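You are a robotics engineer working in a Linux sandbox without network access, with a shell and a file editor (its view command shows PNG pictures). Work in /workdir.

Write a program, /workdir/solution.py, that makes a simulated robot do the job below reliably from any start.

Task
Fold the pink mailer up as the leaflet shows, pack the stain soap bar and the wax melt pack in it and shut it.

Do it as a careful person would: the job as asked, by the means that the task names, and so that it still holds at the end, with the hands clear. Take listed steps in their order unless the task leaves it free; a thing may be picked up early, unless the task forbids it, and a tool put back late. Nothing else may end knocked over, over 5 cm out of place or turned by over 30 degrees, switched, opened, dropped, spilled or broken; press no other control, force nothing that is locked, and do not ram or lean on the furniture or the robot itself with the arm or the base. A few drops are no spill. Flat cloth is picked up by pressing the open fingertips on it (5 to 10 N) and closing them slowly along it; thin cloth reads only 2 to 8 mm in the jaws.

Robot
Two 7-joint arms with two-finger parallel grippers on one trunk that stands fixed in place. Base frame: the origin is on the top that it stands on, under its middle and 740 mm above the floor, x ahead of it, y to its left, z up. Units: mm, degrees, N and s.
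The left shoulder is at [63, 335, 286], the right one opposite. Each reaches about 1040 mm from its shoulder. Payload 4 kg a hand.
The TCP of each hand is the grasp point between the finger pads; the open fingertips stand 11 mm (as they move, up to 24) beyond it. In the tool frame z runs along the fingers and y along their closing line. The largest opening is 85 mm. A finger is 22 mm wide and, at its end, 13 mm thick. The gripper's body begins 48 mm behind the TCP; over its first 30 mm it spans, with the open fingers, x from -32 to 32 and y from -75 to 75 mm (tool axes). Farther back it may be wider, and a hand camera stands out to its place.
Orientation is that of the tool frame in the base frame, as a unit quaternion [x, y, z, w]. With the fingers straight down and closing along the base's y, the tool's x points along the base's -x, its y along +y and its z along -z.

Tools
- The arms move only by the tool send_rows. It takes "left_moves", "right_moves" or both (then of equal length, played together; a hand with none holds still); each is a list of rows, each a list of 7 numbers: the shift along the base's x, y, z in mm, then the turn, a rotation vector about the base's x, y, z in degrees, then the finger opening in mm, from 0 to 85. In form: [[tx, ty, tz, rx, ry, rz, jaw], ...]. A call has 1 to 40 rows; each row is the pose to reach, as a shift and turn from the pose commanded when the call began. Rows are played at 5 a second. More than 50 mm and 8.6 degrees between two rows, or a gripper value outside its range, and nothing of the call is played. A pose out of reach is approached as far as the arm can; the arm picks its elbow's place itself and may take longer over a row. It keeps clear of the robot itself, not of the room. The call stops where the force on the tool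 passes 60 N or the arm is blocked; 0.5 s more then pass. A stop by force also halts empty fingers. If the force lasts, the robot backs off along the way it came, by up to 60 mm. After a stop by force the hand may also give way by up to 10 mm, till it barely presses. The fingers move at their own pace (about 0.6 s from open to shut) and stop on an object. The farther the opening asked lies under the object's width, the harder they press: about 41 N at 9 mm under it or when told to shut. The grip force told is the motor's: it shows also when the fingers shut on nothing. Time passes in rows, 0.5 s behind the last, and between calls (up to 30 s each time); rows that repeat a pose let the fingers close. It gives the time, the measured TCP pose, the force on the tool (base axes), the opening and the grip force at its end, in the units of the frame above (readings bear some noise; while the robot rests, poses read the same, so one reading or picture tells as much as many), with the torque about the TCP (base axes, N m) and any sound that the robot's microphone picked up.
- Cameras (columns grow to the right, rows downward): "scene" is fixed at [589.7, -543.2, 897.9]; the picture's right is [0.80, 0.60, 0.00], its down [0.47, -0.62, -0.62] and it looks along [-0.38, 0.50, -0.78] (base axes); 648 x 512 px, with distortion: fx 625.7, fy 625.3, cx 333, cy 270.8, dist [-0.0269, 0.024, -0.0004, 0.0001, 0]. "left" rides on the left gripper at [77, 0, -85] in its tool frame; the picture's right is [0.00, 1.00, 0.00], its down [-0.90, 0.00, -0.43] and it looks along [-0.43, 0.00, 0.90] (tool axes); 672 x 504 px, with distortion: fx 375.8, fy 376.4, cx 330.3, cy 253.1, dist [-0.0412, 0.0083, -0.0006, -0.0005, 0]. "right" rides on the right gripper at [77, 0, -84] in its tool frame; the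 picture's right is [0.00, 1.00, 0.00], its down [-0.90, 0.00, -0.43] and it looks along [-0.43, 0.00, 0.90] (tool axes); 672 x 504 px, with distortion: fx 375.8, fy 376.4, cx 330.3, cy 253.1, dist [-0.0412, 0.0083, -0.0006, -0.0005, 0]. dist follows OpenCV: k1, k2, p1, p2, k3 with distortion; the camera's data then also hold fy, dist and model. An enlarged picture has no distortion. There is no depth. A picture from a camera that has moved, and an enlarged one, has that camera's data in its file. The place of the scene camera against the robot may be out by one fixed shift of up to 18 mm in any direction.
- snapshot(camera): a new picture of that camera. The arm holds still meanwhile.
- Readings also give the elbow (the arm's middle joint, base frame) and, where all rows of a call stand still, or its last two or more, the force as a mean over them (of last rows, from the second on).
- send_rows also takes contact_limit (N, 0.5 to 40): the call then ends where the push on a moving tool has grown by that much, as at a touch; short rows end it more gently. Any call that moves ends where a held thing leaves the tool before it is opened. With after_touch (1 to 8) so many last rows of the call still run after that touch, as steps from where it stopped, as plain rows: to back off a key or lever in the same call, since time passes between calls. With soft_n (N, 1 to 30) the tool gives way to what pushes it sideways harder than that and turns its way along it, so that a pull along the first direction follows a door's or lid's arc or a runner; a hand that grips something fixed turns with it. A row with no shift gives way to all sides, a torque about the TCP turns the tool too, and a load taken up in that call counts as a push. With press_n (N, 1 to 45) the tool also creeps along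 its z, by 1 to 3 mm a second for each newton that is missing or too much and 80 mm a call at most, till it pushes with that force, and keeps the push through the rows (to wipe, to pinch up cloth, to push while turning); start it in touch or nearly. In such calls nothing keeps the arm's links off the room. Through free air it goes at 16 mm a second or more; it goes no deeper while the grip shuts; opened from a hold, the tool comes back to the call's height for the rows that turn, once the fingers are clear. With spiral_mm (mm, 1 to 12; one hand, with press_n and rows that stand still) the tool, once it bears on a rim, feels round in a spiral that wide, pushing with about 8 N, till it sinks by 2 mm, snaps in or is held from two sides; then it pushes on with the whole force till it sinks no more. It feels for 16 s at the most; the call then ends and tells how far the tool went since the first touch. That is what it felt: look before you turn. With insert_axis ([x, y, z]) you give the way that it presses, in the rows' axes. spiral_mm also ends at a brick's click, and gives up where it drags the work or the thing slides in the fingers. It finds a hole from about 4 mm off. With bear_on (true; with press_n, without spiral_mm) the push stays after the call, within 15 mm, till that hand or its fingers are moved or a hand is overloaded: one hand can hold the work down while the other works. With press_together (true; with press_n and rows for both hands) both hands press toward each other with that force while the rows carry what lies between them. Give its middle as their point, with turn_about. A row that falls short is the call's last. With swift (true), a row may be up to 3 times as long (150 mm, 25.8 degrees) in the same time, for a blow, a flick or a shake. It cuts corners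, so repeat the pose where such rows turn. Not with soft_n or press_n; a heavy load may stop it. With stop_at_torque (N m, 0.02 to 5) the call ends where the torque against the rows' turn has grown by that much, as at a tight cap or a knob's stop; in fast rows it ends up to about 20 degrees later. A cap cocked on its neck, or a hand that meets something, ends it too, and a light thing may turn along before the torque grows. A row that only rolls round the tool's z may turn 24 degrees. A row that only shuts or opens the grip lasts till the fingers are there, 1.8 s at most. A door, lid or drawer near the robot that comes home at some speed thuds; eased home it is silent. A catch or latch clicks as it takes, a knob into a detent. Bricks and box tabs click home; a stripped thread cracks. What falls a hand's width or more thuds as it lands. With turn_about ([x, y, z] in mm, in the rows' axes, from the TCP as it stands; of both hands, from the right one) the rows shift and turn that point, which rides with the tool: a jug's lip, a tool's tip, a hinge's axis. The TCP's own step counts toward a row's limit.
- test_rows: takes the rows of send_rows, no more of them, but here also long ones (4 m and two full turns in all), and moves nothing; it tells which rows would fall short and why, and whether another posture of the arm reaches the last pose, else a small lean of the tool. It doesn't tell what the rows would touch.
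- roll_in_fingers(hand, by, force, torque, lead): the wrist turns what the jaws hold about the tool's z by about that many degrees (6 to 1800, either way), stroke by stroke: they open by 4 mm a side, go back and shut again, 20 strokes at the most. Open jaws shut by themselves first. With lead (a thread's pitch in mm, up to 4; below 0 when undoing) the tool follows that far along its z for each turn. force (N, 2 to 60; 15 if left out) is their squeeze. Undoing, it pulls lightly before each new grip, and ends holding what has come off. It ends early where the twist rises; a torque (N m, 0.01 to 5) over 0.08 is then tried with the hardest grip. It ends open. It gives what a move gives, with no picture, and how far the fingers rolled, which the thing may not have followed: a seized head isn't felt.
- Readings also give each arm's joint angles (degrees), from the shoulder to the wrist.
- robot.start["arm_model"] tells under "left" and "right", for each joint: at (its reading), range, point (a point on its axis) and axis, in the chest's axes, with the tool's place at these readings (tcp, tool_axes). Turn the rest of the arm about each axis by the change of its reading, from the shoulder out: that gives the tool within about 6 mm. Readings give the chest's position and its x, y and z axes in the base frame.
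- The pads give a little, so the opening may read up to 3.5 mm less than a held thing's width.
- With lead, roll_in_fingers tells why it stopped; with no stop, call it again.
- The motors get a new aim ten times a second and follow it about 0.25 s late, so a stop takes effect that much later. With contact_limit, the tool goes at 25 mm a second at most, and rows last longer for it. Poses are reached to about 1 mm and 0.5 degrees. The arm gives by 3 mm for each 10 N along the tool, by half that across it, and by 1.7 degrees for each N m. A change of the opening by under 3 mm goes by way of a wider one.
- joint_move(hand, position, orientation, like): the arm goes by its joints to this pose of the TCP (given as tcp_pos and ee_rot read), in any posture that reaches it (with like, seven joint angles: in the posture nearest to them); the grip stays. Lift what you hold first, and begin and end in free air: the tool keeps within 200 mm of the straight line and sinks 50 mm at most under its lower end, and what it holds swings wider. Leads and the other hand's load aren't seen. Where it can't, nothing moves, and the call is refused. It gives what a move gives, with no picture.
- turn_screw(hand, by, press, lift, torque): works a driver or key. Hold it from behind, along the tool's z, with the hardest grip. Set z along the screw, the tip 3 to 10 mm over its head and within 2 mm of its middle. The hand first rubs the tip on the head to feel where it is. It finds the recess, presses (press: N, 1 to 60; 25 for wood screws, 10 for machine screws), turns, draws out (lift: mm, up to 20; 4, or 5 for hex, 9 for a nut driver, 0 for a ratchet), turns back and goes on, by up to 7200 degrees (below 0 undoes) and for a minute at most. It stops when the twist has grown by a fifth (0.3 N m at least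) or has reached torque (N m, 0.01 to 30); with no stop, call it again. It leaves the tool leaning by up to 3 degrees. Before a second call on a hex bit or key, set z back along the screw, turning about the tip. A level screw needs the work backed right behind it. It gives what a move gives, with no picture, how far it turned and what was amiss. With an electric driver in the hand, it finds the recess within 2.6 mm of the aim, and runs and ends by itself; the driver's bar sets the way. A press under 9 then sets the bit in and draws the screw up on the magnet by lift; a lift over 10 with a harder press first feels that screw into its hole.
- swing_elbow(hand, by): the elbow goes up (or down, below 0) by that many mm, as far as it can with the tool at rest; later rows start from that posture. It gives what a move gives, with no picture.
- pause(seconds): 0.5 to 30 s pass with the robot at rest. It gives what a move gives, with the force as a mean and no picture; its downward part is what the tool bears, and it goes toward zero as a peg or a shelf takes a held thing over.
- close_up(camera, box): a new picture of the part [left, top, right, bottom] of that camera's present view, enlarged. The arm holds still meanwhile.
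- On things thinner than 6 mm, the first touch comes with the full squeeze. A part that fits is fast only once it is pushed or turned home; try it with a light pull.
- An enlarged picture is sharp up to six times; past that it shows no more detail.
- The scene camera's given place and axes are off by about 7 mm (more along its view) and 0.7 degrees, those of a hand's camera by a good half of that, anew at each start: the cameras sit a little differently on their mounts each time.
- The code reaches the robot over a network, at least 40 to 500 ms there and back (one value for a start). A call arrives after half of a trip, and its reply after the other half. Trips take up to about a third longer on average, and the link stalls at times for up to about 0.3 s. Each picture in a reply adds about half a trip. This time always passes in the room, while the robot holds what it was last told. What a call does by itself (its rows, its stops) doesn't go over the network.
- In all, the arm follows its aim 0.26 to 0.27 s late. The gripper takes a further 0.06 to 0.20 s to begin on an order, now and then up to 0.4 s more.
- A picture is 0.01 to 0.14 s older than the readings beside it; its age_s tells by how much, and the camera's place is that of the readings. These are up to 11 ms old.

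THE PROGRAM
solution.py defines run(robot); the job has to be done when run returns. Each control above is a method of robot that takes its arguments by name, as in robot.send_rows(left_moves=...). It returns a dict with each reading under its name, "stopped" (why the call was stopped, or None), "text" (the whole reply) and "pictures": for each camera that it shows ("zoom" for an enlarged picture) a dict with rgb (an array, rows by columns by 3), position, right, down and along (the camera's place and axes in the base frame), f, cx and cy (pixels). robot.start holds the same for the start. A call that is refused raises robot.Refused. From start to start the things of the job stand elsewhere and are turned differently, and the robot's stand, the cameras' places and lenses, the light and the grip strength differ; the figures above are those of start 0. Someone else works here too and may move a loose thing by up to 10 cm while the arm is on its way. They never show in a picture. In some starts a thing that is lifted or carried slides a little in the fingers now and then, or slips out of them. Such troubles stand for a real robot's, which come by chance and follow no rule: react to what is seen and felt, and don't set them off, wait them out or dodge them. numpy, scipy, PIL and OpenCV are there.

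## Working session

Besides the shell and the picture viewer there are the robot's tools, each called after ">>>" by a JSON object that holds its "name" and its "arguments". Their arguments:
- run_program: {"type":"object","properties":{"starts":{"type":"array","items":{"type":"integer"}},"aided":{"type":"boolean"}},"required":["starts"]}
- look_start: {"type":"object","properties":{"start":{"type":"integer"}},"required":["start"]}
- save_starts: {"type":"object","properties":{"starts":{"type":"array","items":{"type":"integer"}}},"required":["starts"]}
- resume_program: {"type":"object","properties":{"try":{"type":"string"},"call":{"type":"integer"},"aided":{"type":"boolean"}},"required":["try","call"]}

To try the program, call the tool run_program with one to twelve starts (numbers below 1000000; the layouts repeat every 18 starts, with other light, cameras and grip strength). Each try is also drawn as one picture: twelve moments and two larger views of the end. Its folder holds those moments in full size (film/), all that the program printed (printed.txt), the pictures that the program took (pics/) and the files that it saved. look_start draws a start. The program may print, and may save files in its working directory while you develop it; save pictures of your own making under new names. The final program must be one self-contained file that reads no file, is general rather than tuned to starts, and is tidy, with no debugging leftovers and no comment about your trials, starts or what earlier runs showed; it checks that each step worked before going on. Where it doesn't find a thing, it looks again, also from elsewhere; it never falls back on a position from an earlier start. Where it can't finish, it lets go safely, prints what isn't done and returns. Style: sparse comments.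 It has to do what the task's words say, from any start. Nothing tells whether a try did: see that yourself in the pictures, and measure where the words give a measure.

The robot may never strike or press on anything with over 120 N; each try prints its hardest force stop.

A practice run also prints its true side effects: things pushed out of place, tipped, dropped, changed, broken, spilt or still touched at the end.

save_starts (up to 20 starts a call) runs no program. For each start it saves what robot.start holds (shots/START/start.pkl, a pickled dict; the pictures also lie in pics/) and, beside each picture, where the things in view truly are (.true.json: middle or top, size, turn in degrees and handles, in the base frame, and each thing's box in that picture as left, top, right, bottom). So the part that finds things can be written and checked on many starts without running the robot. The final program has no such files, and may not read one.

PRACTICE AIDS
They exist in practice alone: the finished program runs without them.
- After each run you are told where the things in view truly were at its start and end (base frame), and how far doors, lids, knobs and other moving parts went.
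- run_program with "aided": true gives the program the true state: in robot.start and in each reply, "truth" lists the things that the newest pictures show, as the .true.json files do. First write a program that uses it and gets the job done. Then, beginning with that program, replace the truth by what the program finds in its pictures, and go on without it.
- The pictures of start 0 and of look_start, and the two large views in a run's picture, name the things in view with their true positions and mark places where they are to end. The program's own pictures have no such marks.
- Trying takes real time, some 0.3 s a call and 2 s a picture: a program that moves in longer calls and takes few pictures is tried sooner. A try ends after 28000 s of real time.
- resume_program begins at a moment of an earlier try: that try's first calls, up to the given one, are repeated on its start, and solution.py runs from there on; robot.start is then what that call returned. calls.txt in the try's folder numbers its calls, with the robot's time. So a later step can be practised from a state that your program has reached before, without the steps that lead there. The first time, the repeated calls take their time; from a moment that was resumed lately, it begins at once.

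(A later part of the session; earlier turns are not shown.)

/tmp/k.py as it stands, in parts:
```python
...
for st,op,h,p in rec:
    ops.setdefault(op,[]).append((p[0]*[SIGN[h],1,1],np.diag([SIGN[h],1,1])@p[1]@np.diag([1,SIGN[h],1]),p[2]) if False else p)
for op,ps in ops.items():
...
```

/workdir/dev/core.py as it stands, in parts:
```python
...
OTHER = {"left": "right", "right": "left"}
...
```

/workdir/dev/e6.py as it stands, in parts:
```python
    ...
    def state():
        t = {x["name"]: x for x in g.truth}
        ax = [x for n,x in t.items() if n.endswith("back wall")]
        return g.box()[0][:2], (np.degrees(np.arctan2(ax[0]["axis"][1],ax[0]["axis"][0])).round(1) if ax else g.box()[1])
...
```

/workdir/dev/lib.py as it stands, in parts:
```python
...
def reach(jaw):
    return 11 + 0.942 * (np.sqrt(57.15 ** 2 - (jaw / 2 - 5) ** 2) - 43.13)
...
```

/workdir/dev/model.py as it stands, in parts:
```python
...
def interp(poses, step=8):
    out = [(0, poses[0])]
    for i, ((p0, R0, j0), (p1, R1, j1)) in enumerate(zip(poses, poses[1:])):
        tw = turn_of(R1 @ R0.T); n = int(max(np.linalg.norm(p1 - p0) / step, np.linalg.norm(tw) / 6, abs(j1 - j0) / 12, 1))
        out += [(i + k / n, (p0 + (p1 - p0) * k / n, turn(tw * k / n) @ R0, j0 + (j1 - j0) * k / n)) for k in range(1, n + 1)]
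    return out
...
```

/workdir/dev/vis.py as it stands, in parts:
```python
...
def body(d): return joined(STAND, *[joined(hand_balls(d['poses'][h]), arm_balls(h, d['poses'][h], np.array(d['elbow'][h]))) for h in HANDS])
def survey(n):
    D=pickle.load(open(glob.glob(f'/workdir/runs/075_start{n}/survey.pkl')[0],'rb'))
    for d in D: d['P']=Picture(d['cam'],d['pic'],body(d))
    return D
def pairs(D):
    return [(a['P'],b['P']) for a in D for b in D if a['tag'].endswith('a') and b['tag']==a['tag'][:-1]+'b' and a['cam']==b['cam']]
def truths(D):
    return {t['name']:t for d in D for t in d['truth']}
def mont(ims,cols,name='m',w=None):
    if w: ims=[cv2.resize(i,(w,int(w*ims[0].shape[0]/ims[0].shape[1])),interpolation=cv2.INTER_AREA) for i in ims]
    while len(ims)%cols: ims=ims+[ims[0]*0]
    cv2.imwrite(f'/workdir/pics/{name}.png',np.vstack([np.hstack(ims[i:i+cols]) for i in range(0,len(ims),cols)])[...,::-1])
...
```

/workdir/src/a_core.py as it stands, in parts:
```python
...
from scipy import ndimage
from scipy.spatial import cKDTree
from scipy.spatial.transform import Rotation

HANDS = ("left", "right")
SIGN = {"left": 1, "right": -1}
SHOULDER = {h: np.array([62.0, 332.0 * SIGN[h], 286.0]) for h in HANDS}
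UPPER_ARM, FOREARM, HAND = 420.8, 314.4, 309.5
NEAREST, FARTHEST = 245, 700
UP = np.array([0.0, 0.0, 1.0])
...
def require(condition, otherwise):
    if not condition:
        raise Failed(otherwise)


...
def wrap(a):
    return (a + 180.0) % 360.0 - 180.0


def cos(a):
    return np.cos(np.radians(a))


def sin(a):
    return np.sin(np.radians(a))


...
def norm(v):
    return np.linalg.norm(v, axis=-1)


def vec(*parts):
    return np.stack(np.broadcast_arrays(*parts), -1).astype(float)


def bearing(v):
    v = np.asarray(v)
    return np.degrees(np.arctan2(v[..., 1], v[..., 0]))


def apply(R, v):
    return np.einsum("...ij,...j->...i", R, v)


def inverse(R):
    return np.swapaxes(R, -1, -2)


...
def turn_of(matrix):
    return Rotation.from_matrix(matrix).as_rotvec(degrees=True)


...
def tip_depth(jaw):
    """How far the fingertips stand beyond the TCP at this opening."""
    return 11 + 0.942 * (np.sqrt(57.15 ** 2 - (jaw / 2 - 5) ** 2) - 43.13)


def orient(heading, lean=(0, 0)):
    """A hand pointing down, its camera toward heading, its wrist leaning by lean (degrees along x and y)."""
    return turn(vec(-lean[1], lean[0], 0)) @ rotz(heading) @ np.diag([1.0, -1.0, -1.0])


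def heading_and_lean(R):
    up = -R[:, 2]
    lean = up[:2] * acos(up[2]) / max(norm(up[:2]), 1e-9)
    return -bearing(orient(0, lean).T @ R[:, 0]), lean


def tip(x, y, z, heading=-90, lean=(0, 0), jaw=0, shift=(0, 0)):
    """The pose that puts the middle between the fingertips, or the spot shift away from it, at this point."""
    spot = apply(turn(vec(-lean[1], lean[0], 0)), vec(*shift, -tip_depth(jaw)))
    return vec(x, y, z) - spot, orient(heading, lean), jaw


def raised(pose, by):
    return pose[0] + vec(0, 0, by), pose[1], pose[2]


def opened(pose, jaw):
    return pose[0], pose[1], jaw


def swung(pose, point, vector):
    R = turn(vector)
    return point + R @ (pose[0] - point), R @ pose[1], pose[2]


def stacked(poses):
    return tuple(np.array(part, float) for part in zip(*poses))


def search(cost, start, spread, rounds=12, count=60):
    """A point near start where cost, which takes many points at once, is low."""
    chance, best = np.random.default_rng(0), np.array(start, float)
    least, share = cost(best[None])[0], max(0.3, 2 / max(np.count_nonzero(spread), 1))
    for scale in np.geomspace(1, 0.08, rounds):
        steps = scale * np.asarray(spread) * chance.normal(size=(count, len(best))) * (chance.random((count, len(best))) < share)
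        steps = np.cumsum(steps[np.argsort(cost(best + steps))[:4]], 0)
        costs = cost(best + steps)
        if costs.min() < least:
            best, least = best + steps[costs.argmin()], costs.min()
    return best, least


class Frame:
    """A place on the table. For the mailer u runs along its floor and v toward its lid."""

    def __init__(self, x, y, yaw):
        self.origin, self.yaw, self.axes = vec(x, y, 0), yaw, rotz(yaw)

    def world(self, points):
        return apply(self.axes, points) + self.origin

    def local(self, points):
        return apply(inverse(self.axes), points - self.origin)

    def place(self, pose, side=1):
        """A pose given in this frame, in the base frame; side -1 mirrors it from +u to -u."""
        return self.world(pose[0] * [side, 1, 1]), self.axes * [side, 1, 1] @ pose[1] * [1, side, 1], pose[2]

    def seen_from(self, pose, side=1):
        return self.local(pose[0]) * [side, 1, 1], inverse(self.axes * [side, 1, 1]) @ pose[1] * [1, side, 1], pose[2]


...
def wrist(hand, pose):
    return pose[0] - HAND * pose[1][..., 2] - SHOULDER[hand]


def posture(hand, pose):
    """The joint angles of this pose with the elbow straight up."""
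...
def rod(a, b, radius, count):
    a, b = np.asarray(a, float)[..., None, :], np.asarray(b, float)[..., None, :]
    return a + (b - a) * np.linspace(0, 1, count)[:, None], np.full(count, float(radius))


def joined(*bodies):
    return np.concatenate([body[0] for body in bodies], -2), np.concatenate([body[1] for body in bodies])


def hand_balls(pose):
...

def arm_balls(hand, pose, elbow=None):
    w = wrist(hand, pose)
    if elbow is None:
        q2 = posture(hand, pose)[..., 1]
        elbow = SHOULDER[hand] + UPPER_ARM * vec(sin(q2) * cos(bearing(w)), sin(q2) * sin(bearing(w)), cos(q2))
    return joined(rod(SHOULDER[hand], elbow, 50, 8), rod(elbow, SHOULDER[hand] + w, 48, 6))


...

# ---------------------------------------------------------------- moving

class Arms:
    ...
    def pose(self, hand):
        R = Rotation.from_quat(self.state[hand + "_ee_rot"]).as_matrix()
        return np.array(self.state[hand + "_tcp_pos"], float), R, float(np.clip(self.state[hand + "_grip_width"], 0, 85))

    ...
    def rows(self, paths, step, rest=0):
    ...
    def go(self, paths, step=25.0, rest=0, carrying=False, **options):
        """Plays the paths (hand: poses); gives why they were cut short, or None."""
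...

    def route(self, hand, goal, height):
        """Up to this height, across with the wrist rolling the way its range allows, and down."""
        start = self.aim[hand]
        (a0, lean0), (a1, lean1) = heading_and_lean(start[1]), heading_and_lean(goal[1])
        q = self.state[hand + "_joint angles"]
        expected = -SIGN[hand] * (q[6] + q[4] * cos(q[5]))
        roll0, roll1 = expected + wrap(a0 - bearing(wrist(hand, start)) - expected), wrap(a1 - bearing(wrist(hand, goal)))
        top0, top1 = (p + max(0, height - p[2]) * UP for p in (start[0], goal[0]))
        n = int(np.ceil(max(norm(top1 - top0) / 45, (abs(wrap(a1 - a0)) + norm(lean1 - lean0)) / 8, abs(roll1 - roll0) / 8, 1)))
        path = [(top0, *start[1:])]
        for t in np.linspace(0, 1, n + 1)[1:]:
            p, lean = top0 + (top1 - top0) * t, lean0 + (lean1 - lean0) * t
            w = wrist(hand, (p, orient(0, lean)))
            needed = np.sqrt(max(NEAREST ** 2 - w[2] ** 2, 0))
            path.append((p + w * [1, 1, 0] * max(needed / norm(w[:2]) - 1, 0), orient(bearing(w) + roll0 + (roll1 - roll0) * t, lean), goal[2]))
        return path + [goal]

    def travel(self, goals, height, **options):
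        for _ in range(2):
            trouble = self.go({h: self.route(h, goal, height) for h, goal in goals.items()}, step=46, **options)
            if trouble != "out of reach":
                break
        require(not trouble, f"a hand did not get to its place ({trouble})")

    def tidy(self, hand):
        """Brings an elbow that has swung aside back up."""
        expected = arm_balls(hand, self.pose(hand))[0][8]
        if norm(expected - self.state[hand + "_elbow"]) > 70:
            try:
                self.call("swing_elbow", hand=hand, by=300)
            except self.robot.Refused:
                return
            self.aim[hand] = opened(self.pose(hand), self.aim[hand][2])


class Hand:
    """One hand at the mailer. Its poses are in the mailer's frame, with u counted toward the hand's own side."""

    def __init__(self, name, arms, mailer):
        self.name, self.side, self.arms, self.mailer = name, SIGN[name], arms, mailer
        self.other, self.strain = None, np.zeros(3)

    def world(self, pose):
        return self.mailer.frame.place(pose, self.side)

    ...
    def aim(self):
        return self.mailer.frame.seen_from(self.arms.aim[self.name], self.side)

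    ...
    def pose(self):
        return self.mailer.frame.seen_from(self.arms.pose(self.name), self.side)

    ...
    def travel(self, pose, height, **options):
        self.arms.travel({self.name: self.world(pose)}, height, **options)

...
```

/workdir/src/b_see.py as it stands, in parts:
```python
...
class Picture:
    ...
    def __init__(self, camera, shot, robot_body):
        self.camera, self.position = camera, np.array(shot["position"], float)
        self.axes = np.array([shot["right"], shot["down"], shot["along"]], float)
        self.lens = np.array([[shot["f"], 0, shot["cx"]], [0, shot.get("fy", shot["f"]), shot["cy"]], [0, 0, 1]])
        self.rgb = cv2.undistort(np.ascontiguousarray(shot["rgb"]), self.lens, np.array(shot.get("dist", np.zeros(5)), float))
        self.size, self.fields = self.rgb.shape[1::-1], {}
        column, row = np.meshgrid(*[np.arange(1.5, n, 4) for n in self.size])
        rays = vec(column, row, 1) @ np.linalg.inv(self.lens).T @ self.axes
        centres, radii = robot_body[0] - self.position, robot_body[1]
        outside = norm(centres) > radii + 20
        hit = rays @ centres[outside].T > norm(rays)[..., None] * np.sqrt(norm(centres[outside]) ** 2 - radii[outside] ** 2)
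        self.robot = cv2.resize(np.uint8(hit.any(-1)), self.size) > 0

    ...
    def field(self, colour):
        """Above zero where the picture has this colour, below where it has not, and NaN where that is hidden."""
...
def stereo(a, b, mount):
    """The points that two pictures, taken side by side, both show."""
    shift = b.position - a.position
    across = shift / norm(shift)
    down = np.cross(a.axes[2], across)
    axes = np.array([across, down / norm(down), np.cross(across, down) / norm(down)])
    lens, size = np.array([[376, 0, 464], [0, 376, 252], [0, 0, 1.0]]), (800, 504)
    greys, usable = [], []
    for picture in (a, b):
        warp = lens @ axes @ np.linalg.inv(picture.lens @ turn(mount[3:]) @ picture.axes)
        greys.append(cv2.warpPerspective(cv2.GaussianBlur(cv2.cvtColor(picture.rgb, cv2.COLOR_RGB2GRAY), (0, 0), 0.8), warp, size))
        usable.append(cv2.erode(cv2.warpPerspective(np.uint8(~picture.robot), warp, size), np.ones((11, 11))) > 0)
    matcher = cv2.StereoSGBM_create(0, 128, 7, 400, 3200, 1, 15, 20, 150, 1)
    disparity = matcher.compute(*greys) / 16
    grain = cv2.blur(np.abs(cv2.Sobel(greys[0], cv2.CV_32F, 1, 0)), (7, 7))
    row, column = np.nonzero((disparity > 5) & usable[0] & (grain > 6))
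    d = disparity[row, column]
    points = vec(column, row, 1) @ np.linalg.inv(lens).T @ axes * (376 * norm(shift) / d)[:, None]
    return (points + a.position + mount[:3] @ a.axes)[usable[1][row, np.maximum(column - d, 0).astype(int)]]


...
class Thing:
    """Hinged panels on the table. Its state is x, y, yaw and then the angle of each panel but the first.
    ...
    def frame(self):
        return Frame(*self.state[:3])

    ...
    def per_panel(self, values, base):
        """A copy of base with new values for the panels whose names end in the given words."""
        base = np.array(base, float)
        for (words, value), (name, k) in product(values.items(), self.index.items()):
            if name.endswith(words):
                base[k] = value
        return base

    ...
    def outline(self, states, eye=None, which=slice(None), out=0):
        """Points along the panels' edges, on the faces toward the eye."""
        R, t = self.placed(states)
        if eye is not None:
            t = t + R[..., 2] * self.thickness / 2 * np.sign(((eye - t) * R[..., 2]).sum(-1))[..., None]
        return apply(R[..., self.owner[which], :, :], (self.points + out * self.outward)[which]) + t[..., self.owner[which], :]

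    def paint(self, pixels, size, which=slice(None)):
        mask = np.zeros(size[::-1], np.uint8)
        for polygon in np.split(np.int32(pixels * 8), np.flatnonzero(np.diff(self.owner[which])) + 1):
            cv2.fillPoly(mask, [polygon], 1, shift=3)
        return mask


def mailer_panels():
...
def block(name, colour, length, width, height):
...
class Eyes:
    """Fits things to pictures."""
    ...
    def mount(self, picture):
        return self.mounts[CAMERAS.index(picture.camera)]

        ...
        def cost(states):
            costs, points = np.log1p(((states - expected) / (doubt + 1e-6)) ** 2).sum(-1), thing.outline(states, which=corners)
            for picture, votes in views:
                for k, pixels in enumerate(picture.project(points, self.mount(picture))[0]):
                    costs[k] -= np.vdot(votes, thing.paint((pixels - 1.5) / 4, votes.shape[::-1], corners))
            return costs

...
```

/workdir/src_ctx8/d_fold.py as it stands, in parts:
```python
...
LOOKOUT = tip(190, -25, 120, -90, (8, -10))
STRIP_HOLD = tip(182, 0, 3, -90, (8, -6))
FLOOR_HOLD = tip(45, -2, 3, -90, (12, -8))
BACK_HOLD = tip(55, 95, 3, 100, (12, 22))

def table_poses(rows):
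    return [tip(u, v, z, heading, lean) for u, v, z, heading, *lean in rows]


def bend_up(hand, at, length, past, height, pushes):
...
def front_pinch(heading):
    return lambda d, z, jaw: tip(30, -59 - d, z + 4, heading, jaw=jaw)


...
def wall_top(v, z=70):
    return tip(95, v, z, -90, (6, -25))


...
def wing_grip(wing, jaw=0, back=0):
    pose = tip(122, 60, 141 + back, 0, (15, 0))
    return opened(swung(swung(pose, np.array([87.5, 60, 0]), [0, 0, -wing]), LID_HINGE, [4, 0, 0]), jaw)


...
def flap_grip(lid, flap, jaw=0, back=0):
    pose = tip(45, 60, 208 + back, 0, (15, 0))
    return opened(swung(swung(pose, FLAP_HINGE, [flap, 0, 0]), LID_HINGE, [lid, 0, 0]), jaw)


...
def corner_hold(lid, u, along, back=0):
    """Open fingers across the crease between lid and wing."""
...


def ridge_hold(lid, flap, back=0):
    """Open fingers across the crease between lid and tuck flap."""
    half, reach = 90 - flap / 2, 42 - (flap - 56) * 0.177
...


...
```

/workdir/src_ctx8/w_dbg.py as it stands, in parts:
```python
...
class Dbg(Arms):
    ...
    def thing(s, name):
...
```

```bash
cd /workdir && sed -i 's/ if False else p)/)/' /tmp/k.py && python3 /tmp/k.py | grep -v "^front\|^pack1\|^back \|^look\|^ears\|^side\|^lid\|^shut"
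```

```text
('front', 'front', 'left') 600
bear 36 ok0.23 (55,95,-2,100,12,22) (182,-0,-6,-90,8,-6) (0,19,-6,45,18,5) (55,95,15,100,12,22) (0,25,15,45,18,5) EXT (182,-0,15,-90,8,-6) (95,-35,80,-90,8,-30) (95,-35,62,-90,8,-30)
bend_up 72 ok0.89 (248,0,14,-0,-0,-3) (173,0,26,0,-0,-3) (248,0,-3,-0,-0,-3) EXT (60,-141,14,-90,-0,-0) (248,-0,14,0,-0,-3)
pinch_wall 24 ok0.95 (182,0,12,-90,-0,-0) EXT (30,-73,16,180,-0,-0) (182,-0,12,-90,-0,-0)
tilt_floor 43 ok0.14 (55,95,-2,100,12,22) (30,149,82,180,-0,26) (270,70,150,-120,5,-8) (30,83,121,180,-0,4) (55,95,10,100,12,22) EXT (30,-59,10,180,-0,-0)
overbend_back 17 ok0.49 (20,16,31,-90,-0,20) (65,184,192,-90,-0,-0) (20,70,200,-90,-0,10) EXT (65,184,239,-90,-0,-0) (20,-15,180,-90,-0,18)
overbend_front 13 ok0.96 (-20,-86,90,-90,-0,-0) (-20,-23,20,-90,-0,-0) (-20,-130,20,-90,-0,-0) EXT 
fold_ears 42 ok0.77 (168,95,16,-0,35,-24) (75,-22,13,-130,5,4) (130,33,15,-65,27,-22) (185,60,50,0,34,-24) EXT (200,-20,90,-0,30,-24) (142,-92,14,-90,12,-26)
crease_side 54 ok0.87 (158,0,6,-90,-28,-0) (161,0,6,-90,-0,-0) (162,0,6,-90,-14,-0) EXT (167,0,18,-90,-0,-0) (167,-0,18,-90,-0,-0)
clamp_walls 12 ok0.92 (105,-0,55,-0,10,-0) (105,-20,95,-0,10,-0) EXT (105,-0,53,-0,10,-0)
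free_side 14 ok0.96 (215,-0,135,-90,20,-5) (123,0,64,-90,-0,-0) EXT 
roll_side 40 ok0.80 (212,-1,60,-90,35,-9) (94,0,7,-90,-0,-0) (114,-1,58,-90,35,-9) EXT (212,-1,60,-90,35,-9)
flatten_ears 24 ok0.98 (146,-25,32,-90,8,-0) (85,-22,32,-90,8,-0) EXT (146,25,32,-90,8,-24) (85,22,32,-90,8,-24)
fold_wing 46 ok0.92 (123,54,144,1,15,-4) (122,50,140,-7,15,-6) (121,45,140,-15,14,-8) (119,41,140,-24,14,-10) EXT (123,52,179,1,15,-4) (89,20,138,-88,1,-19) (111,29,139,-48,10,-15)
fold_flap 21 ok0.55 (45,-52,201,10,19,-64) (47,46,260,1,15,-4) (45,55,206,2,15,-18) (220,-0,200,-125,30,-8) (45,53,207,1,15,-11) (45,58,204,3,16,-25) EXT 
tuck_wings 26 ok0.81 (170,52,154,-121,40,-10) (92,48,149,-121,40,-9) (86,-7,107,-104,46,-44) EXT (71,-8,108,-104,46,-44)
tuck_flap 37 ok0.33 (22,85,46,90,-0,8) (58,5,60,90,10,5) (12,-30,116,-1,22,5) (160,23,159,-104,46,-44) (26,-25,154,-2,22,11) (12,-31,118,-2,22,9) EXT (40,-71,147,7,23,-33)
```

```bash
cd /workdir && cp -r src src_ctx9 && python3 - <<'EOF'
import re
s=open('src/a_core.py').read()
# search: many starts
a=s.index('def search('); b=s.index('class Frame:')
s=s[:a]+'''def grid(*ranges):
    return np.array(list(product(*ranges)), float)


def search(cost, starts, spread, rounds=12, count=60):
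    """A point where cost, which takes many points at once, is low, and its cost. It sets out from the best of the starts."""
    chance, starts = np.random.default_rng(0), np.atleast_2d(starts).astype(float)
    costs = np.concatenate([cost(starts[k:k + 200]) for k in range(0, len(starts), 200)])
    best, least, share = starts[costs.argmin()], costs.min(), max(0.3, 2 / max(np.count_nonzero(spread), 1))
    for scale in np.geomspace(1, 0.08, rounds):
        steps = scale * np.asarray(spread) * chance.normal(size=(count, len(best))) * (chance.random((count, len(best))) < share)
        steps = np.cumsum(steps[np.argsort(cost(best + steps))[:4]], 0)
        costs = cost(best + steps)
        if costs.min() < least:
            best, least = best + steps[costs.argmin()], costs.min()
    return best, least


'''+s[b:]
s=s.replace('''def stacked(poses):
    return tuple(np.array(part, float) for part in zip(*poses))
''','''def stacked(poses):
    return tuple(np.array(part, float) for part in zip(*poses))


def unstacked(poses):
    return list(zip(poses[0], poses[1], np.broadcast_to(poses[2], len(poses[0]))))


def columns(points):
    """The coordinates of many points one by one, each with a further axis to spread along."""
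    return np.moveaxis(np.asarray(points, float), -1, 0)[..., None]
''')
s=s.replace('''    return vec(x, y, z) - spot, orient(heading, lean), jaw
''','''    p, R = np.broadcast_arrays((vec(x, y, z) - spot)[..., None], orient(heading, lean))
    return p[..., 0], R, jaw
''')
s=s.replace('''    return point + R @ (pose[0] - point), R @ pose[1], pose[2]''','''    return point + apply(R, pose[0] - point), R @ pose[1], pose[2]''')
a=s.index('def arm_balls('); b=s.index('# ---------------------------------------------------------------- moving')
s=s[:a]+'''def upright_elbow(hand, pose):
    q2, way = posture(hand, pose)[..., 1], bearing(wrist(hand, pose))
    return SHOULDER[hand] + UPPER_ARM * vec(sin(q2) * cos(way), sin(q2) * sin(way), cos(q2))


def arm_balls(hand, pose, elbow=None):
    """The hand and its arm, the shoulder last."""
    elbow = upright_elbow(hand, pose) if elbow is None else elbow
    return joined(hand_balls(pose), rod(SHOULDER[hand] + wrist(hand, pose), elbow, 48, 6), rod(elbow, SHOULDER[hand], 50, 8))


STAND = joined(rod((-8, -12, 70), (-180, 5, 800), 22, 26), rod((0, 0, 0), (0, 0, 30), 45, 2), rod((35, -15, 90), (-85, -15, 90), 32, 5),
               *[rod(SHOULDER[h] * [1, 1, 0], SHOULDER[h], 50, 8) for h in HANDS])


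def gap(a, b):
    """The least distance between two bodies."""
    squares = (a[0] ** 2).sum(-1)[..., None] + (b[0] ** 2).sum(-1)[..., None, :] - 2 * a[0] @ inverse(b[0])
    return (np.sqrt(np.abs(squares)) - a[1][:, None] - b[1]).min((-1, -2), initial=1e3)


def thinned(body, spacing=18):
    """One body made of all the balls of many, without those that nearly coincide."""
    centres, radii = body[0].reshape(-1, 3), np.broadcast_to(body[1], body[0].shape[:-1]).ravel()
    keep = np.unique(np.c_[centres / np.maximum(spacing, radii)[:, None], radii].round(), axis=0, return_index=True)[1]
    return centres[keep], radii[keep]


def reachable(hand, pose):
    """The pose, leaning by up to five degrees about its fingertips where the wrist would be too near or too far."""
    w, along = wrist(hand, pose), pose[1][..., 2]
    axis, missing = np.cross(w / norm(w)[..., None], along), np.clip(norm(w), NEAREST, FARTHEST) - norm(w)
    angle = np.clip(np.degrees(missing / (HAND + 20) / norm(axis)), -5, 5)
    return swung(pose, pose[0] + along * tip_depth(np.asarray(pose[2]))[..., None], axis * (angle / norm(axis))[..., None])


def leeway(hand, pose):
    """Roughly how many mm this pose lies within what the arm can reach."""
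    d, q = norm(wrist(hand, pose)), np.abs(posture(hand, pose))
    return np.minimum.reduce([13 + np.minimum(d - NEAREST, FARTHEST - d) / 2, 2 * (172 - q[..., 6]), 3 * (116 - q[..., 5])])


'''+s[b:]
a=s.index('    def route(self'); b=s.index('    def tidy(self')
s=s[:a]+'''    def body(self, hand):
        return arm_balls(hand, self.pose(hand), np.array(self.state[hand + "_elbow"], float))

'''+s[b:]
s=s.replace('''        expected = arm_balls(hand, self.pose(hand))[0][8]
        if norm(expected - self.state[hand + "_elbow"]) > 70:''','''        if norm(upright_elbow(hand, self.pose(hand)) - self.state[hand + "_elbow"]) > 70:''')
a=s.index('class Hand:'); hand=s[a:]; s=s[:a].rstrip()+'\n'
s=s.replace('SIGN = {"left": 1, "right": -1}\n','SIGN, OTHER = {"left": 1, "right": -1}, {"left": "right", "right": "left"}\n').replace('from scipy.spatial import cKDTree\n','')
open('src/a_core.py','w').write(s)
hand=hand.replace('''    def __init__(self, name, arms, mailer):
        self.name, self.side, self.arms, self.mailer = name, SIGN[name], arms, mailer
''','''    def __init__(self, name, planner):
        self.name, self.side, self.planner, self.arms, self.mailer = name, SIGN[name], planner, planner.arms, planner.mailer
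''').replace("return self.mailer.frame.place(pose, self.side)","return reachable(self.name, self.mailer.frame.place(pose, self.side))").replace("self.arms.travel({self.name: self.world(pose)}, height, **options)","self.planner.travel(self.name, self.world(pose), height, **options)")
d=open('src/d_fold.py').read()
d=d.replace('def table_poses(rows):', hand.rstrip()+'\n\n\ndef table_poses(rows):')
open('src/d_fold.py','w').write(d)

s=open('src/b_see.py').read()
s=s.replace('''        self.size, self.fields = self.rgb.shape[1::-1], {}''','''        self.size, self.fields, self.robot_body = self.rgb.shape[1::-1], {}, robot_body''')
s=s.replace('''    row, column = np.nonzero((disparity > 5) & usable[0] & (grain > 6))
''','''    row, column = 2 * np.array(np.nonzero(((disparity > 5) & usable[0] & (grain > 6))[::2, ::2]))
''')
s=s.replace('''    return (points + a.position + mount[:3] @ a.axes)[usable[1][row, np.maximum(column - d, 0).astype(int)]]''','''    points = (points + a.position + mount[:3] @ a.axes)[usable[1][row, np.maximum(column - d, 0).astype(int)]]
    return points[gap((points[:, None], np.zeros(1)), a.robot_body) > 25]''')
s=s.replace('''    def paint(self''','''    def balls(self, state=None):
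        edge = self.outline(self.state if state is None else state)
        middles = np.array([edge[self.owner == k].mean(0) for k in range(len(self.panels))])[self.owner]
        return thinned((middles + (edge - middles) * np.linspace(1, 0, 5)[:, None, None], np.array(5.0)))

    def paint(self''')
open('src/b_see.py','w').write(s)
EOF
cat > src/c_plan.py <<'EOF'
# ---------------------------------------------------------------- planning

CELL, CORNER, CELLS = 12, np.array([-400, -1000, 0]), (125, 167, 70)
NOTHING = np.zeros((0, 3)), np.zeros(0)


def squeeze(spare, wanted=20):
    """A cost that begins where less than wanted is to spare."""
    return np.maximum(wanted - spare, 0) ** 2


def counted(points):
    cells = np.int32(np.round((points - CORNER) / CELL))
    cells = cells[((cells >= 0) & (cells < CELLS)).all(1)]
    return np.bincount(np.ravel_multi_index(cells.T, CELLS), minlength=np.prod(CELLS)).reshape(CELLS)


def depth_in_hull(mask):
    hull = cv2.fillConvexPoly(np.zeros(mask.shape, np.uint8), cv2.convexHull(np.int32(np.argwhere(mask)[:, ::-1])), 1)
    return CELL * (ndimage.distance_transform_edt(hull) - ndimage.distance_transform_edt(1 - hull))


class Room:
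    """Distances from the table's edge and from all that stands fixed. What was not seen to be free counts as taken."""

    def __init__(self, clouds, loose, visited):
        """clouds: the stereo points, each lot with its camera's place; loose: the things of the job; visited: where the robot was."""
        def cover(points, margin=0):
            mask = counted(points * [1, 1, 0])[..., 0] > 0
            return ndimage.distance_transform_edt(~mask) * CELL <= margin if mask.any() else mask

        points = np.concatenate([cloud for cloud, _ in clouds])
        floor = np.concatenate([(eye + (p - eye) * (eye[2] / (eye[2] - p[:, 2:])))[np.abs(p[:, 2] + 740) < 70] for p, eye in clouds])
        table = ndimage.binary_opening(cover(points[np.abs(points[:, 2]) < 12]) & ~cover(loose[0], 15), iterations=2)
        pieces = ndimage.label(ndimage.binary_dilation(table, iterations=4) | cover(loose[0], 15))[0]
        table &= pieces == np.bincount(pieces[table], minlength=1).argmax()
        table |= cover(np.array([*SHOULDER.values(), 0 * UP]), 55)
        self.edge = depth_in_hull(table) - CELL / 2
        free = depth_in_hull(table | ndimage.binary_opening(cover(floor, 12), iterations=2) | cover(joined(loose, visited)[0], 80))

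        solid = (counted(points[points[:, 2] > 30]) >= 3) & ~cover(loose[0], 30)[..., None]
        pieces = ndimage.label(solid, np.ones((3, 3, 3)))[0]
        solid &= np.bincount(pieces.ravel())[pieces] >= 6
        solid = np.maximum.accumulate(solid[..., ::-1], -1)[..., ::-1]
        x, y, z = [np.float32(low + CELL * np.arange(n)) for low, n in zip(CORNER, CELLS)]
        self.field = np.float32(np.minimum(CELL * (ndimage.distance_transform_edt(~solid) - 1), free[..., None]))
        for (a, b, c), radius in zip(*STAND):
            distance = np.sqrt((x[:, None, None] - a) ** 2 + (y[:, None] - b) ** 2 + (z - c) ** 2) - radius
            # Flat card slides under the robot's feet.
            self.field = np.minimum(self.field, np.float32(np.maximum(distance, np.where(z < 20, 14, -50))))

    def clearance(self, body):
        cells = np.moveaxis((body[0] - CORNER) / CELL, -1, 0)
        return (ndimage.map_coordinates(self.field, cells, order=1, mode="nearest") - body[1]).min(-1)

    def support(self, points):
        """How far these points lie within the table's edge."""
        return ndimage.map_coordinates(self.edge, np.moveaxis((points - CORNER) / CELL, -1, 0)[:2], order=1, mode="nearest")
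EOF
sed -i "s/^def body(d).*/def body(d): return joined(STAND, *[arm_balls(h, d['poses'][h], np.array(d['elbow'][h])) for h in HANDS])/" dev/vis.py
cat >> dev/vis.py <<'EOF'
def room_pic(R,z=60,s=3):
    im=np.zeros((125,167,3),np.uint8); im[...,1]=(R.edge>0)*70; f=R.field[:,:,int(z/12)]
    im[...,0]=(f<=0)*200; im[...,2]=(R.field[:,:,25]<=0)*200
    return np.ascontiguousarray(cv2.resize(im[::-1,::-1],None,fx=s,fy=s,interpolation=cv2.INTER_NEAREST))
def rp(P,s=3): return np.int32(np.stack([(998-P[...,1])/12*s,(1094-P[...,0])/12*s],-1))
EOF
cat > /tmp/r.py <<'EOF'
exec(open('/workdir/dev/vis.py').read())
ims=[]
for n in (25,24,19,32,21):
    D=survey(n); E=Eyes(); M=Thing('mailer','pink',mailer_panels(),3); E.mounts,M.state=pickle.load(open(f'/tmp/cal{n}.pkl','rb')); T=truths(D); G=[]
    for name,col,dims in (('stain soap bar','green',(85,50,19)),('wax melt pack','purple',(90,50,20))):
        g=block(name,col,*dims); g.state[:3]=np.r_[T[name]['centre'][:2],T[name]['yaw']]; G.append(g)
    t=time.time(); clouds=[(stereo(a,b,E.mount(a)),a.position) for a,b in pairs(D)]; t1=time.time()
    R=Room(clouds,joined(*[x.balls() for x in [M]+G]),D[0]['P'].robot_body); print(n,t1-t,time.time()-t1,len(M.balls()[0]))
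    pickle.dump((R,M,G,D[-1]['poses']),open(f'/tmp/room{n%18}.pkl','wb'))
    im=room_pic(R)
    for x in [M]+G:
        for q in rp(x.outline(x.state)): cv2.circle(im,tuple(q),0,(255,255,255))
    ims.append(im)
mont(ims,3)
EOF
python3 /tmp/r.py
```

```text
25 2.2193753719329834 1.171787977218628 421
24 3.328465700149536 1.2075824737548828 444
19 3.1898679733276367 0.8303630352020264 442
32 2.2843215465545654 1.0952057838439941 429
21 2.0094892978668213 0.9680802822113037 438
```

View /workdir/pics/m.png

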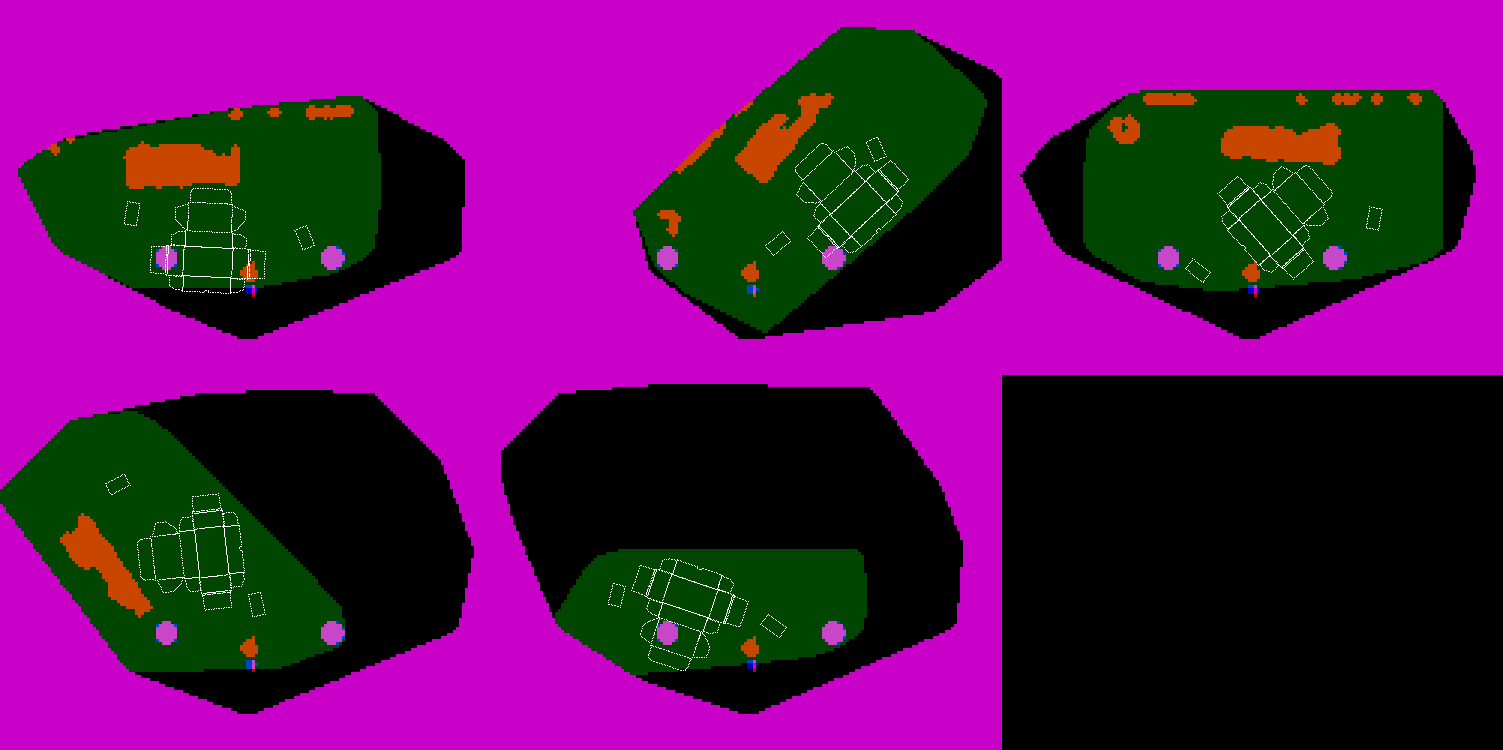

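```bash
cd /workdir && python3 - <<'EOF'
s=open('src/a_core.py').read()
a=s.index('def gap('); b=s.index('def thinned')
s=s[:a]+'''def gap(a, b):
    """The least distance between each of the bodies a and the body b."""
    points, least = np.float32(a[0]).reshape(-1, 3), np.full(a[0].shape[:-1], 1e3)
    for radius in np.unique(b[1]):
        distance = cKDTree(b[0][b[1] == radius]).query(points, distance_upper_bound=radius + 120)[0]
        least = np.minimum(least, distance.reshape(least.shape) - radius)
    return (least - a[1]).min(-1)


'''+s[b:]
s=s.replace('from scipy.spatial.transform','from scipy.spatial import cKDTree\nfrom scipy.spatial.transform')
open('src/a_core.py','w').write(s)
s=open('src/b_see.py').read()
s=s.replace("return points[gap((points[:, None], np.zeros(1)), a.robot_body) > 25]","""high = points[:, 2] > 25
    return np.r_[points[~high], points[high][gap((points[high, None], np.zeros(1)), a.robot_body) > 25]]""")
open('src/b_see.py','w').write(s)
s=open('src/c_plan.py').read()
s=s.replace("        table |= cover(np.array([*SHOULDER.values(), 0 * UP]), 55)\n","        table |= cover(np.zeros((1, 3)), 45)\n")
s+='''

def paced(poses_at, length):
    """The shares of a way that cut it into even rows."""
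    t = np.linspace(0, 1, 41)
    p, R, _ = poses_at(t)
    effort = np.r_[0, np.cumsum(np.maximum(norm(np.diff(p, axis=0)) / length, norm(turn_of(R[1:] @ inverse(R[:-1]))) * 5.4 / length) + 1e-6)]
    return np.interp(np.linspace(0, effort[-1], int(effort[-1]) + 2), effort, t)


class Planner:
    """Finds places for the hands and the mailer, and ways between them, that keep clear of everything."""

    def __init__(self, arms, things):
        self.arms, self.things, self.room = arms, things, None

    def spare(self, hand, pose, avoid=NOTHING):
        centres, radii = arm_balls(hand, reachable(hand, pose))
        body = centres[..., :-3, :], radii[:-3]
        return np.minimum.reduce([leeway(hand, pose), self.room.clearance(body), gap(body, avoid)])

    def standing(self, *ignored):
        centres, radii = joined(NOTHING, *[thing.balls() for thing in self.things if thing not in ignored])
        return centres[centres[:, 2] > 8], radii[centres[:, 2] > 8]

    def route(self, hand, goal, height, avoid, load=None):
        """Up to this height or more, across with the wrist rolling the way its range allows, and down; and the room left."""
        start, q = self.arms.aim[hand], self.arms.state[hand + "_joint angles"]
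        (a0, lean0), (a1, lean1) = heading_and_lean(start[1]), heading_and_lean(goal[1])
        expected = -SIGN[hand] * (q[6] + q[4] * cos(q[5]))
        roll0, roll1 = expected + wrap(a0 - bearing(wrist(hand, start)) - expected), wrap(a1 - bearing(wrist(hand, goal)))

        def poses(detours, t):
            rise, x1, y1, x2, y2, lean_x, lean_y = columns(detours)
            (x, y, _), bow, wave = (start[0] + np.outer(t, goal[0] - start[0])).T, sin(180 * t), sin(360 * t)
            z = np.maximum(start[0][2], height + np.abs(rise)) * (1 - t) + np.maximum(goal[0][2], height + np.abs(rise)) * t
            p = vec(x + x1 * bow + x2 * wave, y + y1 * bow + y2 * wave, z)
            lean = [a + (b - a) * t + more / 6 * bow for a, b, more in zip(lean0, lean1, (lean_x, lean_y))]
            w = wrist(hand, (p, orient(0, lean)))
            outward = np.maximum(np.sqrt(np.maximum(NEAREST ** 2 - w[..., 2] ** 2, 0)) / norm(w[..., :2]) - 1, 0)
            return p + w * [1, 1, 0] * outward[..., None], orient(bearing(w) + roll0 + (roll1 - roll0) * t, lean), goal[2]

        def spare(detours):
            path = poses(detours, np.linspace(0, 1, 15))
            free = self.spare(hand, path, avoid)
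            if load:
                body = path[0][..., None, :] + np.array([(x, 0, 15) for x in (-25, 0, 25)]) @ inverse(path[1]), np.full(3, 26.0)
                free = np.minimum.reduce([free, gap(body, avoid), self.room.support(path[0]) - 15])
            return free

        def cost(detours):
            return squeeze(spare(detours), 15).mean(-1) + (detours ** 2).sum(-1) / 400

        detour = np.zeros(7)
        free = spare(detour)
        if free.min() < min(free[0], free[-1], 12) - 2 or free.min() < -5:
            sides = (-160, -70, 0, 70, 160)
            detour = search(cost, grid((0, 50, 120), sides, sides, *[[0]] * 4), np.full(7, 40), 9, 40)[0]
        path = poses(detour, paced(lambda t: poses(detour, t), 44))
        top = unstacked(reachable(hand, path))
        return [opened(top[0], start[2]), *top[1:], goal], spare(detour).min()

    def travel(self, hand, goal, height, load=None, avoid=None):
        avoid = joined(self.standing(load) if avoid is None else avoid, self.arms.body(OTHER[hand]))
        for _ in range(2):
            path, spare = self.route(hand, goal, height, avoid, load)
            require(spare > -25, f"there was no free way for the {hand} hand")
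            trouble = self.arms.go({hand: path}, step=46, carrying=bool(load))
            if trouble != "out of reach":
                break
            self.arms.tidy(hand)
        require(not trouble, f"the {hand} hand did not get to its place ({trouble})")

    def free_pose(self, hand, wish, avoid):
        """An upright pose in free air that keeps wish(x, y, z, heading, roll) low."""
        def parts(points):
            way, out, z, roll = np.transpose(points)
            return SHOULDER[hand][0] + out * cos(way), SHOULDER[hand][1] + out * sin(way), z, way + roll, roll

        def cost(points):
            pose = tip(*parts(points)[:4])
            return (3 * squeeze(self.spare(hand, pose, avoid), 35) + 20 * squeeze(posture(hand, pose)[:, 1], 12)
                    + 3 * squeeze(points[:, 2], 150) + wish(*parts(points)))

        starts = grid(range(-120, 121, 20), range(290, 660, 60), (160, 240, 320), (-105, 0, 105))
        return tip(*parts(search(cost, starts, (10, 30, 30, 30))[0])[:4])

    def make_way(self, hand, body, avoid=None, height=150):
        """Takes this hand away if it is near this body."""
        if gap(self.arms.body(hand), body) < 20:
            p, R, _ = self.arms.aim[hand]
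            body = joined(body, self.standing(), self.arms.body(OTHER[hand]))
            goal = self.free_pose(hand, lambda x, y, z, heading, roll: norm(vec(x, y, z) - p) + np.abs(wrap(heading - bearing(R[:, 0]))), body)
            self.travel(hand, goal, height, avoid=avoid)

    def crowding(self, places, card, rests, avoid=NOTHING):
        """The cost of card in this shape at these places; rests are its points that must be over the table."""
        frames = Frame(*columns(places))
        body = frames.world(card[0]), card[1] - 5
        return (squeeze(np.minimum(self.room.clearance(body), gap(body, avoid)))
                + squeeze(self.room.support(frames.world(vec(*np.transpose(rests), 0))).min(-1), 35))

    def strain(self, places, poses):
        """The cost of each hand's going through these poses, given in the mailer's frame, at these places."""
        frames = Frame(*columns(places))
        return np.array([squeeze(self.spare(hand, frames.place(poses, SIGN[hand]))).max(-1) for hand in HANDS])

    def slide(self, grips, start, goal, card, rests, avoid):
        """A way for the mailer from place to place in these grips (hand: pose in its frame), and its cost."""
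        def places(detours, t):
            way = np.r_[goal[:2] - start[:2], wrap(goal[2] - start[2])] + detours[..., None, :1] * [0, 0, 360]
            bends = detours[..., None, 1:4] * sin(180 * t)[:, None] + detours[..., None, 4:] * sin(360 * t)[:, None]
            return start + way * t[:, None] + bends * [1, 1, 0.3]

        def poses(hand, path):
            return Frame(*columns(path)[..., 0]).place(grips[hand], SIGN[hand])

        def cost(detours):
            path = places(detours, np.linspace(0, 1, 18))
            costs, wound = self.crowding(path, card, rests, avoid), 0
            for hand in grips:
                costs = costs + squeeze(self.spare(hand, poses(hand, path)))
                wound = wound + (np.abs(np.diff(posture(hand, poses(hand, path))[..., 6])) > 180).sum(-1)
            return costs.mean(-1) + costs.max(-1) / 2 + 5000 * wound + norm(np.diff(path, axis=-2) * [1, 1, 3]).sum(-1) / 8

        rounds = {0, -np.sign(wrap(goal[2] - start[2])) * (abs(wrap(goal[2] - start[2])) > 90)}
        detour, least = search(cost, grid(rounds, *[(-130, 0, 130)] * 3, *[[0]] * 3), [0] + [50] * 6, 10, 24)
        return places(detour, paced(lambda t: poses(next(iter(grips)), places(detour, t)), 24)), least
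'''
open('src/c_plan.py','w').write(s)
EOF
cat > /tmp/p.py <<'EOF'
exec(open('/workdir/dev/vis.py').read()); exec(open('/workdir/src/d_fold.py').read())
np.set_printoptions(suppress=True,linewidth=170,precision=0)
STRIPS=[(200,0),(-200,0)]
grip=front_pinch(180)(0,6,0)
def tilted(grip,a):
    r = np.interp(a, [80, 93], [118, 113]); pose = swung(grip, np.array([0, -59, 1.5]), [-np.interp(a, [95, 150], [0, 32]), 0, 0])
    return pose[0] + [0, 118 - r * cos(a), r * sin(a)], *pose[1:]
EARS=[LOOKOUT,STRIP_HOLD,*table_poses([(168,95,16,0,35,-24),(200,-20,90,0,30,-24),(130,33,15,-65,27,-22),(75,-22,13,-130,5,4),(142,-92,14,-90,12,-26)])]
SIDES=[FLOOR_HOLD,wall_top(0),*table_poses([(248,0,0,0,0,-3),(173,0,26,0,0,-3),(158,0,6,-90,-28,0),(161,0,6,-90,0,0),(212,0,60,-90,35,-9),(94,0,7,-90,0,0),(105,0,55,0,10,0),(52,45,32,-90,8,-24)])]
WINGS=[LOOKOUT,wing_grip(0,50,35),wing_grip(0),wing_grip(104),tip(95,-35,68,-90,(8,-30)),corner_hold(12,170,90,15),corner_hold(11,72,85),corner_hold(54,71,80),corner_hold(54,160,86,60),tip(30,2,14,-90,(-7,-18),50)]
STEPS={'back':([tilted(grip,a) for a in (0,48,93,140)],[BACK_HOLD,raised(BACK_HOLD,55)]),
 'walls':(table_poses([(20,16,31,-90,0,20),(65,184,192,-90,0,0),(65,184,240,-90,0,0),(20,-15,180,-90,0,18),(-20,-130,20,-90,0,0)]),[STRIP_HOLD]),
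 'sides':(EARS+SIDES,)*2,'wings':(WINGS,)*2,
 'flap':([flap_grip(4,0,70,45),flap_grip(4,0),flap_grip(-25,95),flap_grip(27,47),flap_grip(22,44,30,45)],[tip(95,-35,68,-90,(8,-30))]),
 'tuck':([ridge_hold(50,56,35),ridge_hold(50,118),ridge_hold(66,118),ridge_hold(66,118,70)],[tip(20,73,44,90,(0,8),85),tip(40,85,110,90,(0,8),85),tip(58,5,60,90,(10,5))])}
STATIONS={'tilt':(['back'],[{'front':90},{'front':90,'back':55}],[(60,75),(-60,75)]),
 'fold':(['walls','sides'],[{'front':55,'back':55},{'front':75,'back':90}],STRIPS),
 'shut':(['wings','flap','tuck'],[{'front':90,'back':90,'ear':90,'outer':90,'top':90,'inner':90}],[(60,0),(-60,0)])}
def synth(n):
    st=pickle.load(open(f'/workdir/shots/{n}/start.pkl','rb')); import json; T={}
    for f in glob.glob(f'/workdir/shots/{n}/pics/*.true.json'):
        d=json.load(open(f)); T.update({t['name']:t for t in (d if isinstance(d,list) else d.get('things',d))})
    return st,T
if __name__=='__main__':
  for n in (3,14,1,7,6):
    R,M,G,poses=pickle.load(open(f'/tmp/room{n}.pkl','rb')); P=Planner(None,[M]+G); P.room=R
    for name,(steps,shapes,rests) in STATIONS.items():
        card=thinned((np.concatenate([M.outline(M.per_panel(s,np.zeros(19))) for s in shapes]),np.array(5.)),30); t=time.time()
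        def roles(x,s): 
            a=P.strain(x,stacked(STEPS[s][0])); b=a if STEPS[s][1] is STEPS[s][0] else P.strain(x,stacked(STEPS[s][1])); return a+b[::-1]
        def cost(x): return P.crowding(x,card,rests)+sum(roles(x,s).min(0) for s in steps)
        x,c=search(cost,grid(range(230,480,35),range(-400,401,40),range(20,170,18)),(20,25,8))
        print(n,name,x,round(c),'card',P.crowding(x[None],card,rests),{s:roles(x[None],s)[:,0] for s in steps},round(time.time()-t,1),len(card[0]))
EOF
python3 /tmp/r.py >/dev/null; python3 /tmp/p.py
```

```text
3 tilt [265. -80.  20.] 0 card [0.] {'back': array([795.,   0.])} 0.8 173
3 fold [300. -80.  92.] 0 card [0.] {'walls': array([0., 0.]), 'sides': array([0., 0.])} 1.9 178
3 shut [ 335. -162.   74.] 25 card [0.] {'wings': array([9., 9.]), 'flap': array([8878.,   16.]), 'tuck': array([1162.,    1.])} 2.1 76
14 tilt [265. -80.  20.] 0 card [0.] {'back': array([795.,   0.])} 0.9 173
14 fold [335.  80.  92.] 0 card [0.] {'walls': array([0., 0.]), 'sides': array([0., 0.])} 1.9 178
14 shut [372. 127.  76.] 0 card [0.] {'wings': array([0., 0.]), 'flap': array([6732.,    0.]), 'tuck': array([0., 0.])} 2.2 76
1 tilt [335. 320. 146.] 0 card [0.] {'back': array([   0., 5258.])} 1.0 173
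1 fold [296. 214.  70.] 533 card [1.] {'walls': array([10943.,     1.]), 'sides': array([530., 530.])} 1.6 178
1 shut [273. 244.  88.] 91 card [0.] {'wings': array([0., 0.]), 'flap': array([142.,  62.]), 'tuck': array([  29., 3790.])} 2.1 76
7 tilt [300. -40. 164.] 0 card [0.] {'back': array([  0., 937.])} 0.7 173
7 fold [ 311. -252.  100.] 55 card [3.] {'walls': array([  41., 6905.]), 'sides': array([11., 11.])} 1.6 178
7 shut [ 271. -290.   76.] 606 card [0.] {'wings': array([359., 359.]), 'flap': array([4432.,   30.]), 'tuck': array([4663.,  217.])} 2.2 76
6 tilt [ 335. -400.   20.] 0 card [0.] {'back': array([10441.,     0.])} 0.7 173
6 fold [ 338. -347.  138.] 621 card [0.] {'walls': array([5321.,   35.]), 'sides': array([586., 586.])} 1.8 178
6 shut [ 228. -214.   99.] 600 card [0.] {'wings': array([204., 204.]), 'flap': array([5482.,   38.]), 'tuck': array([4990.,  358.])} 2.3 76
```

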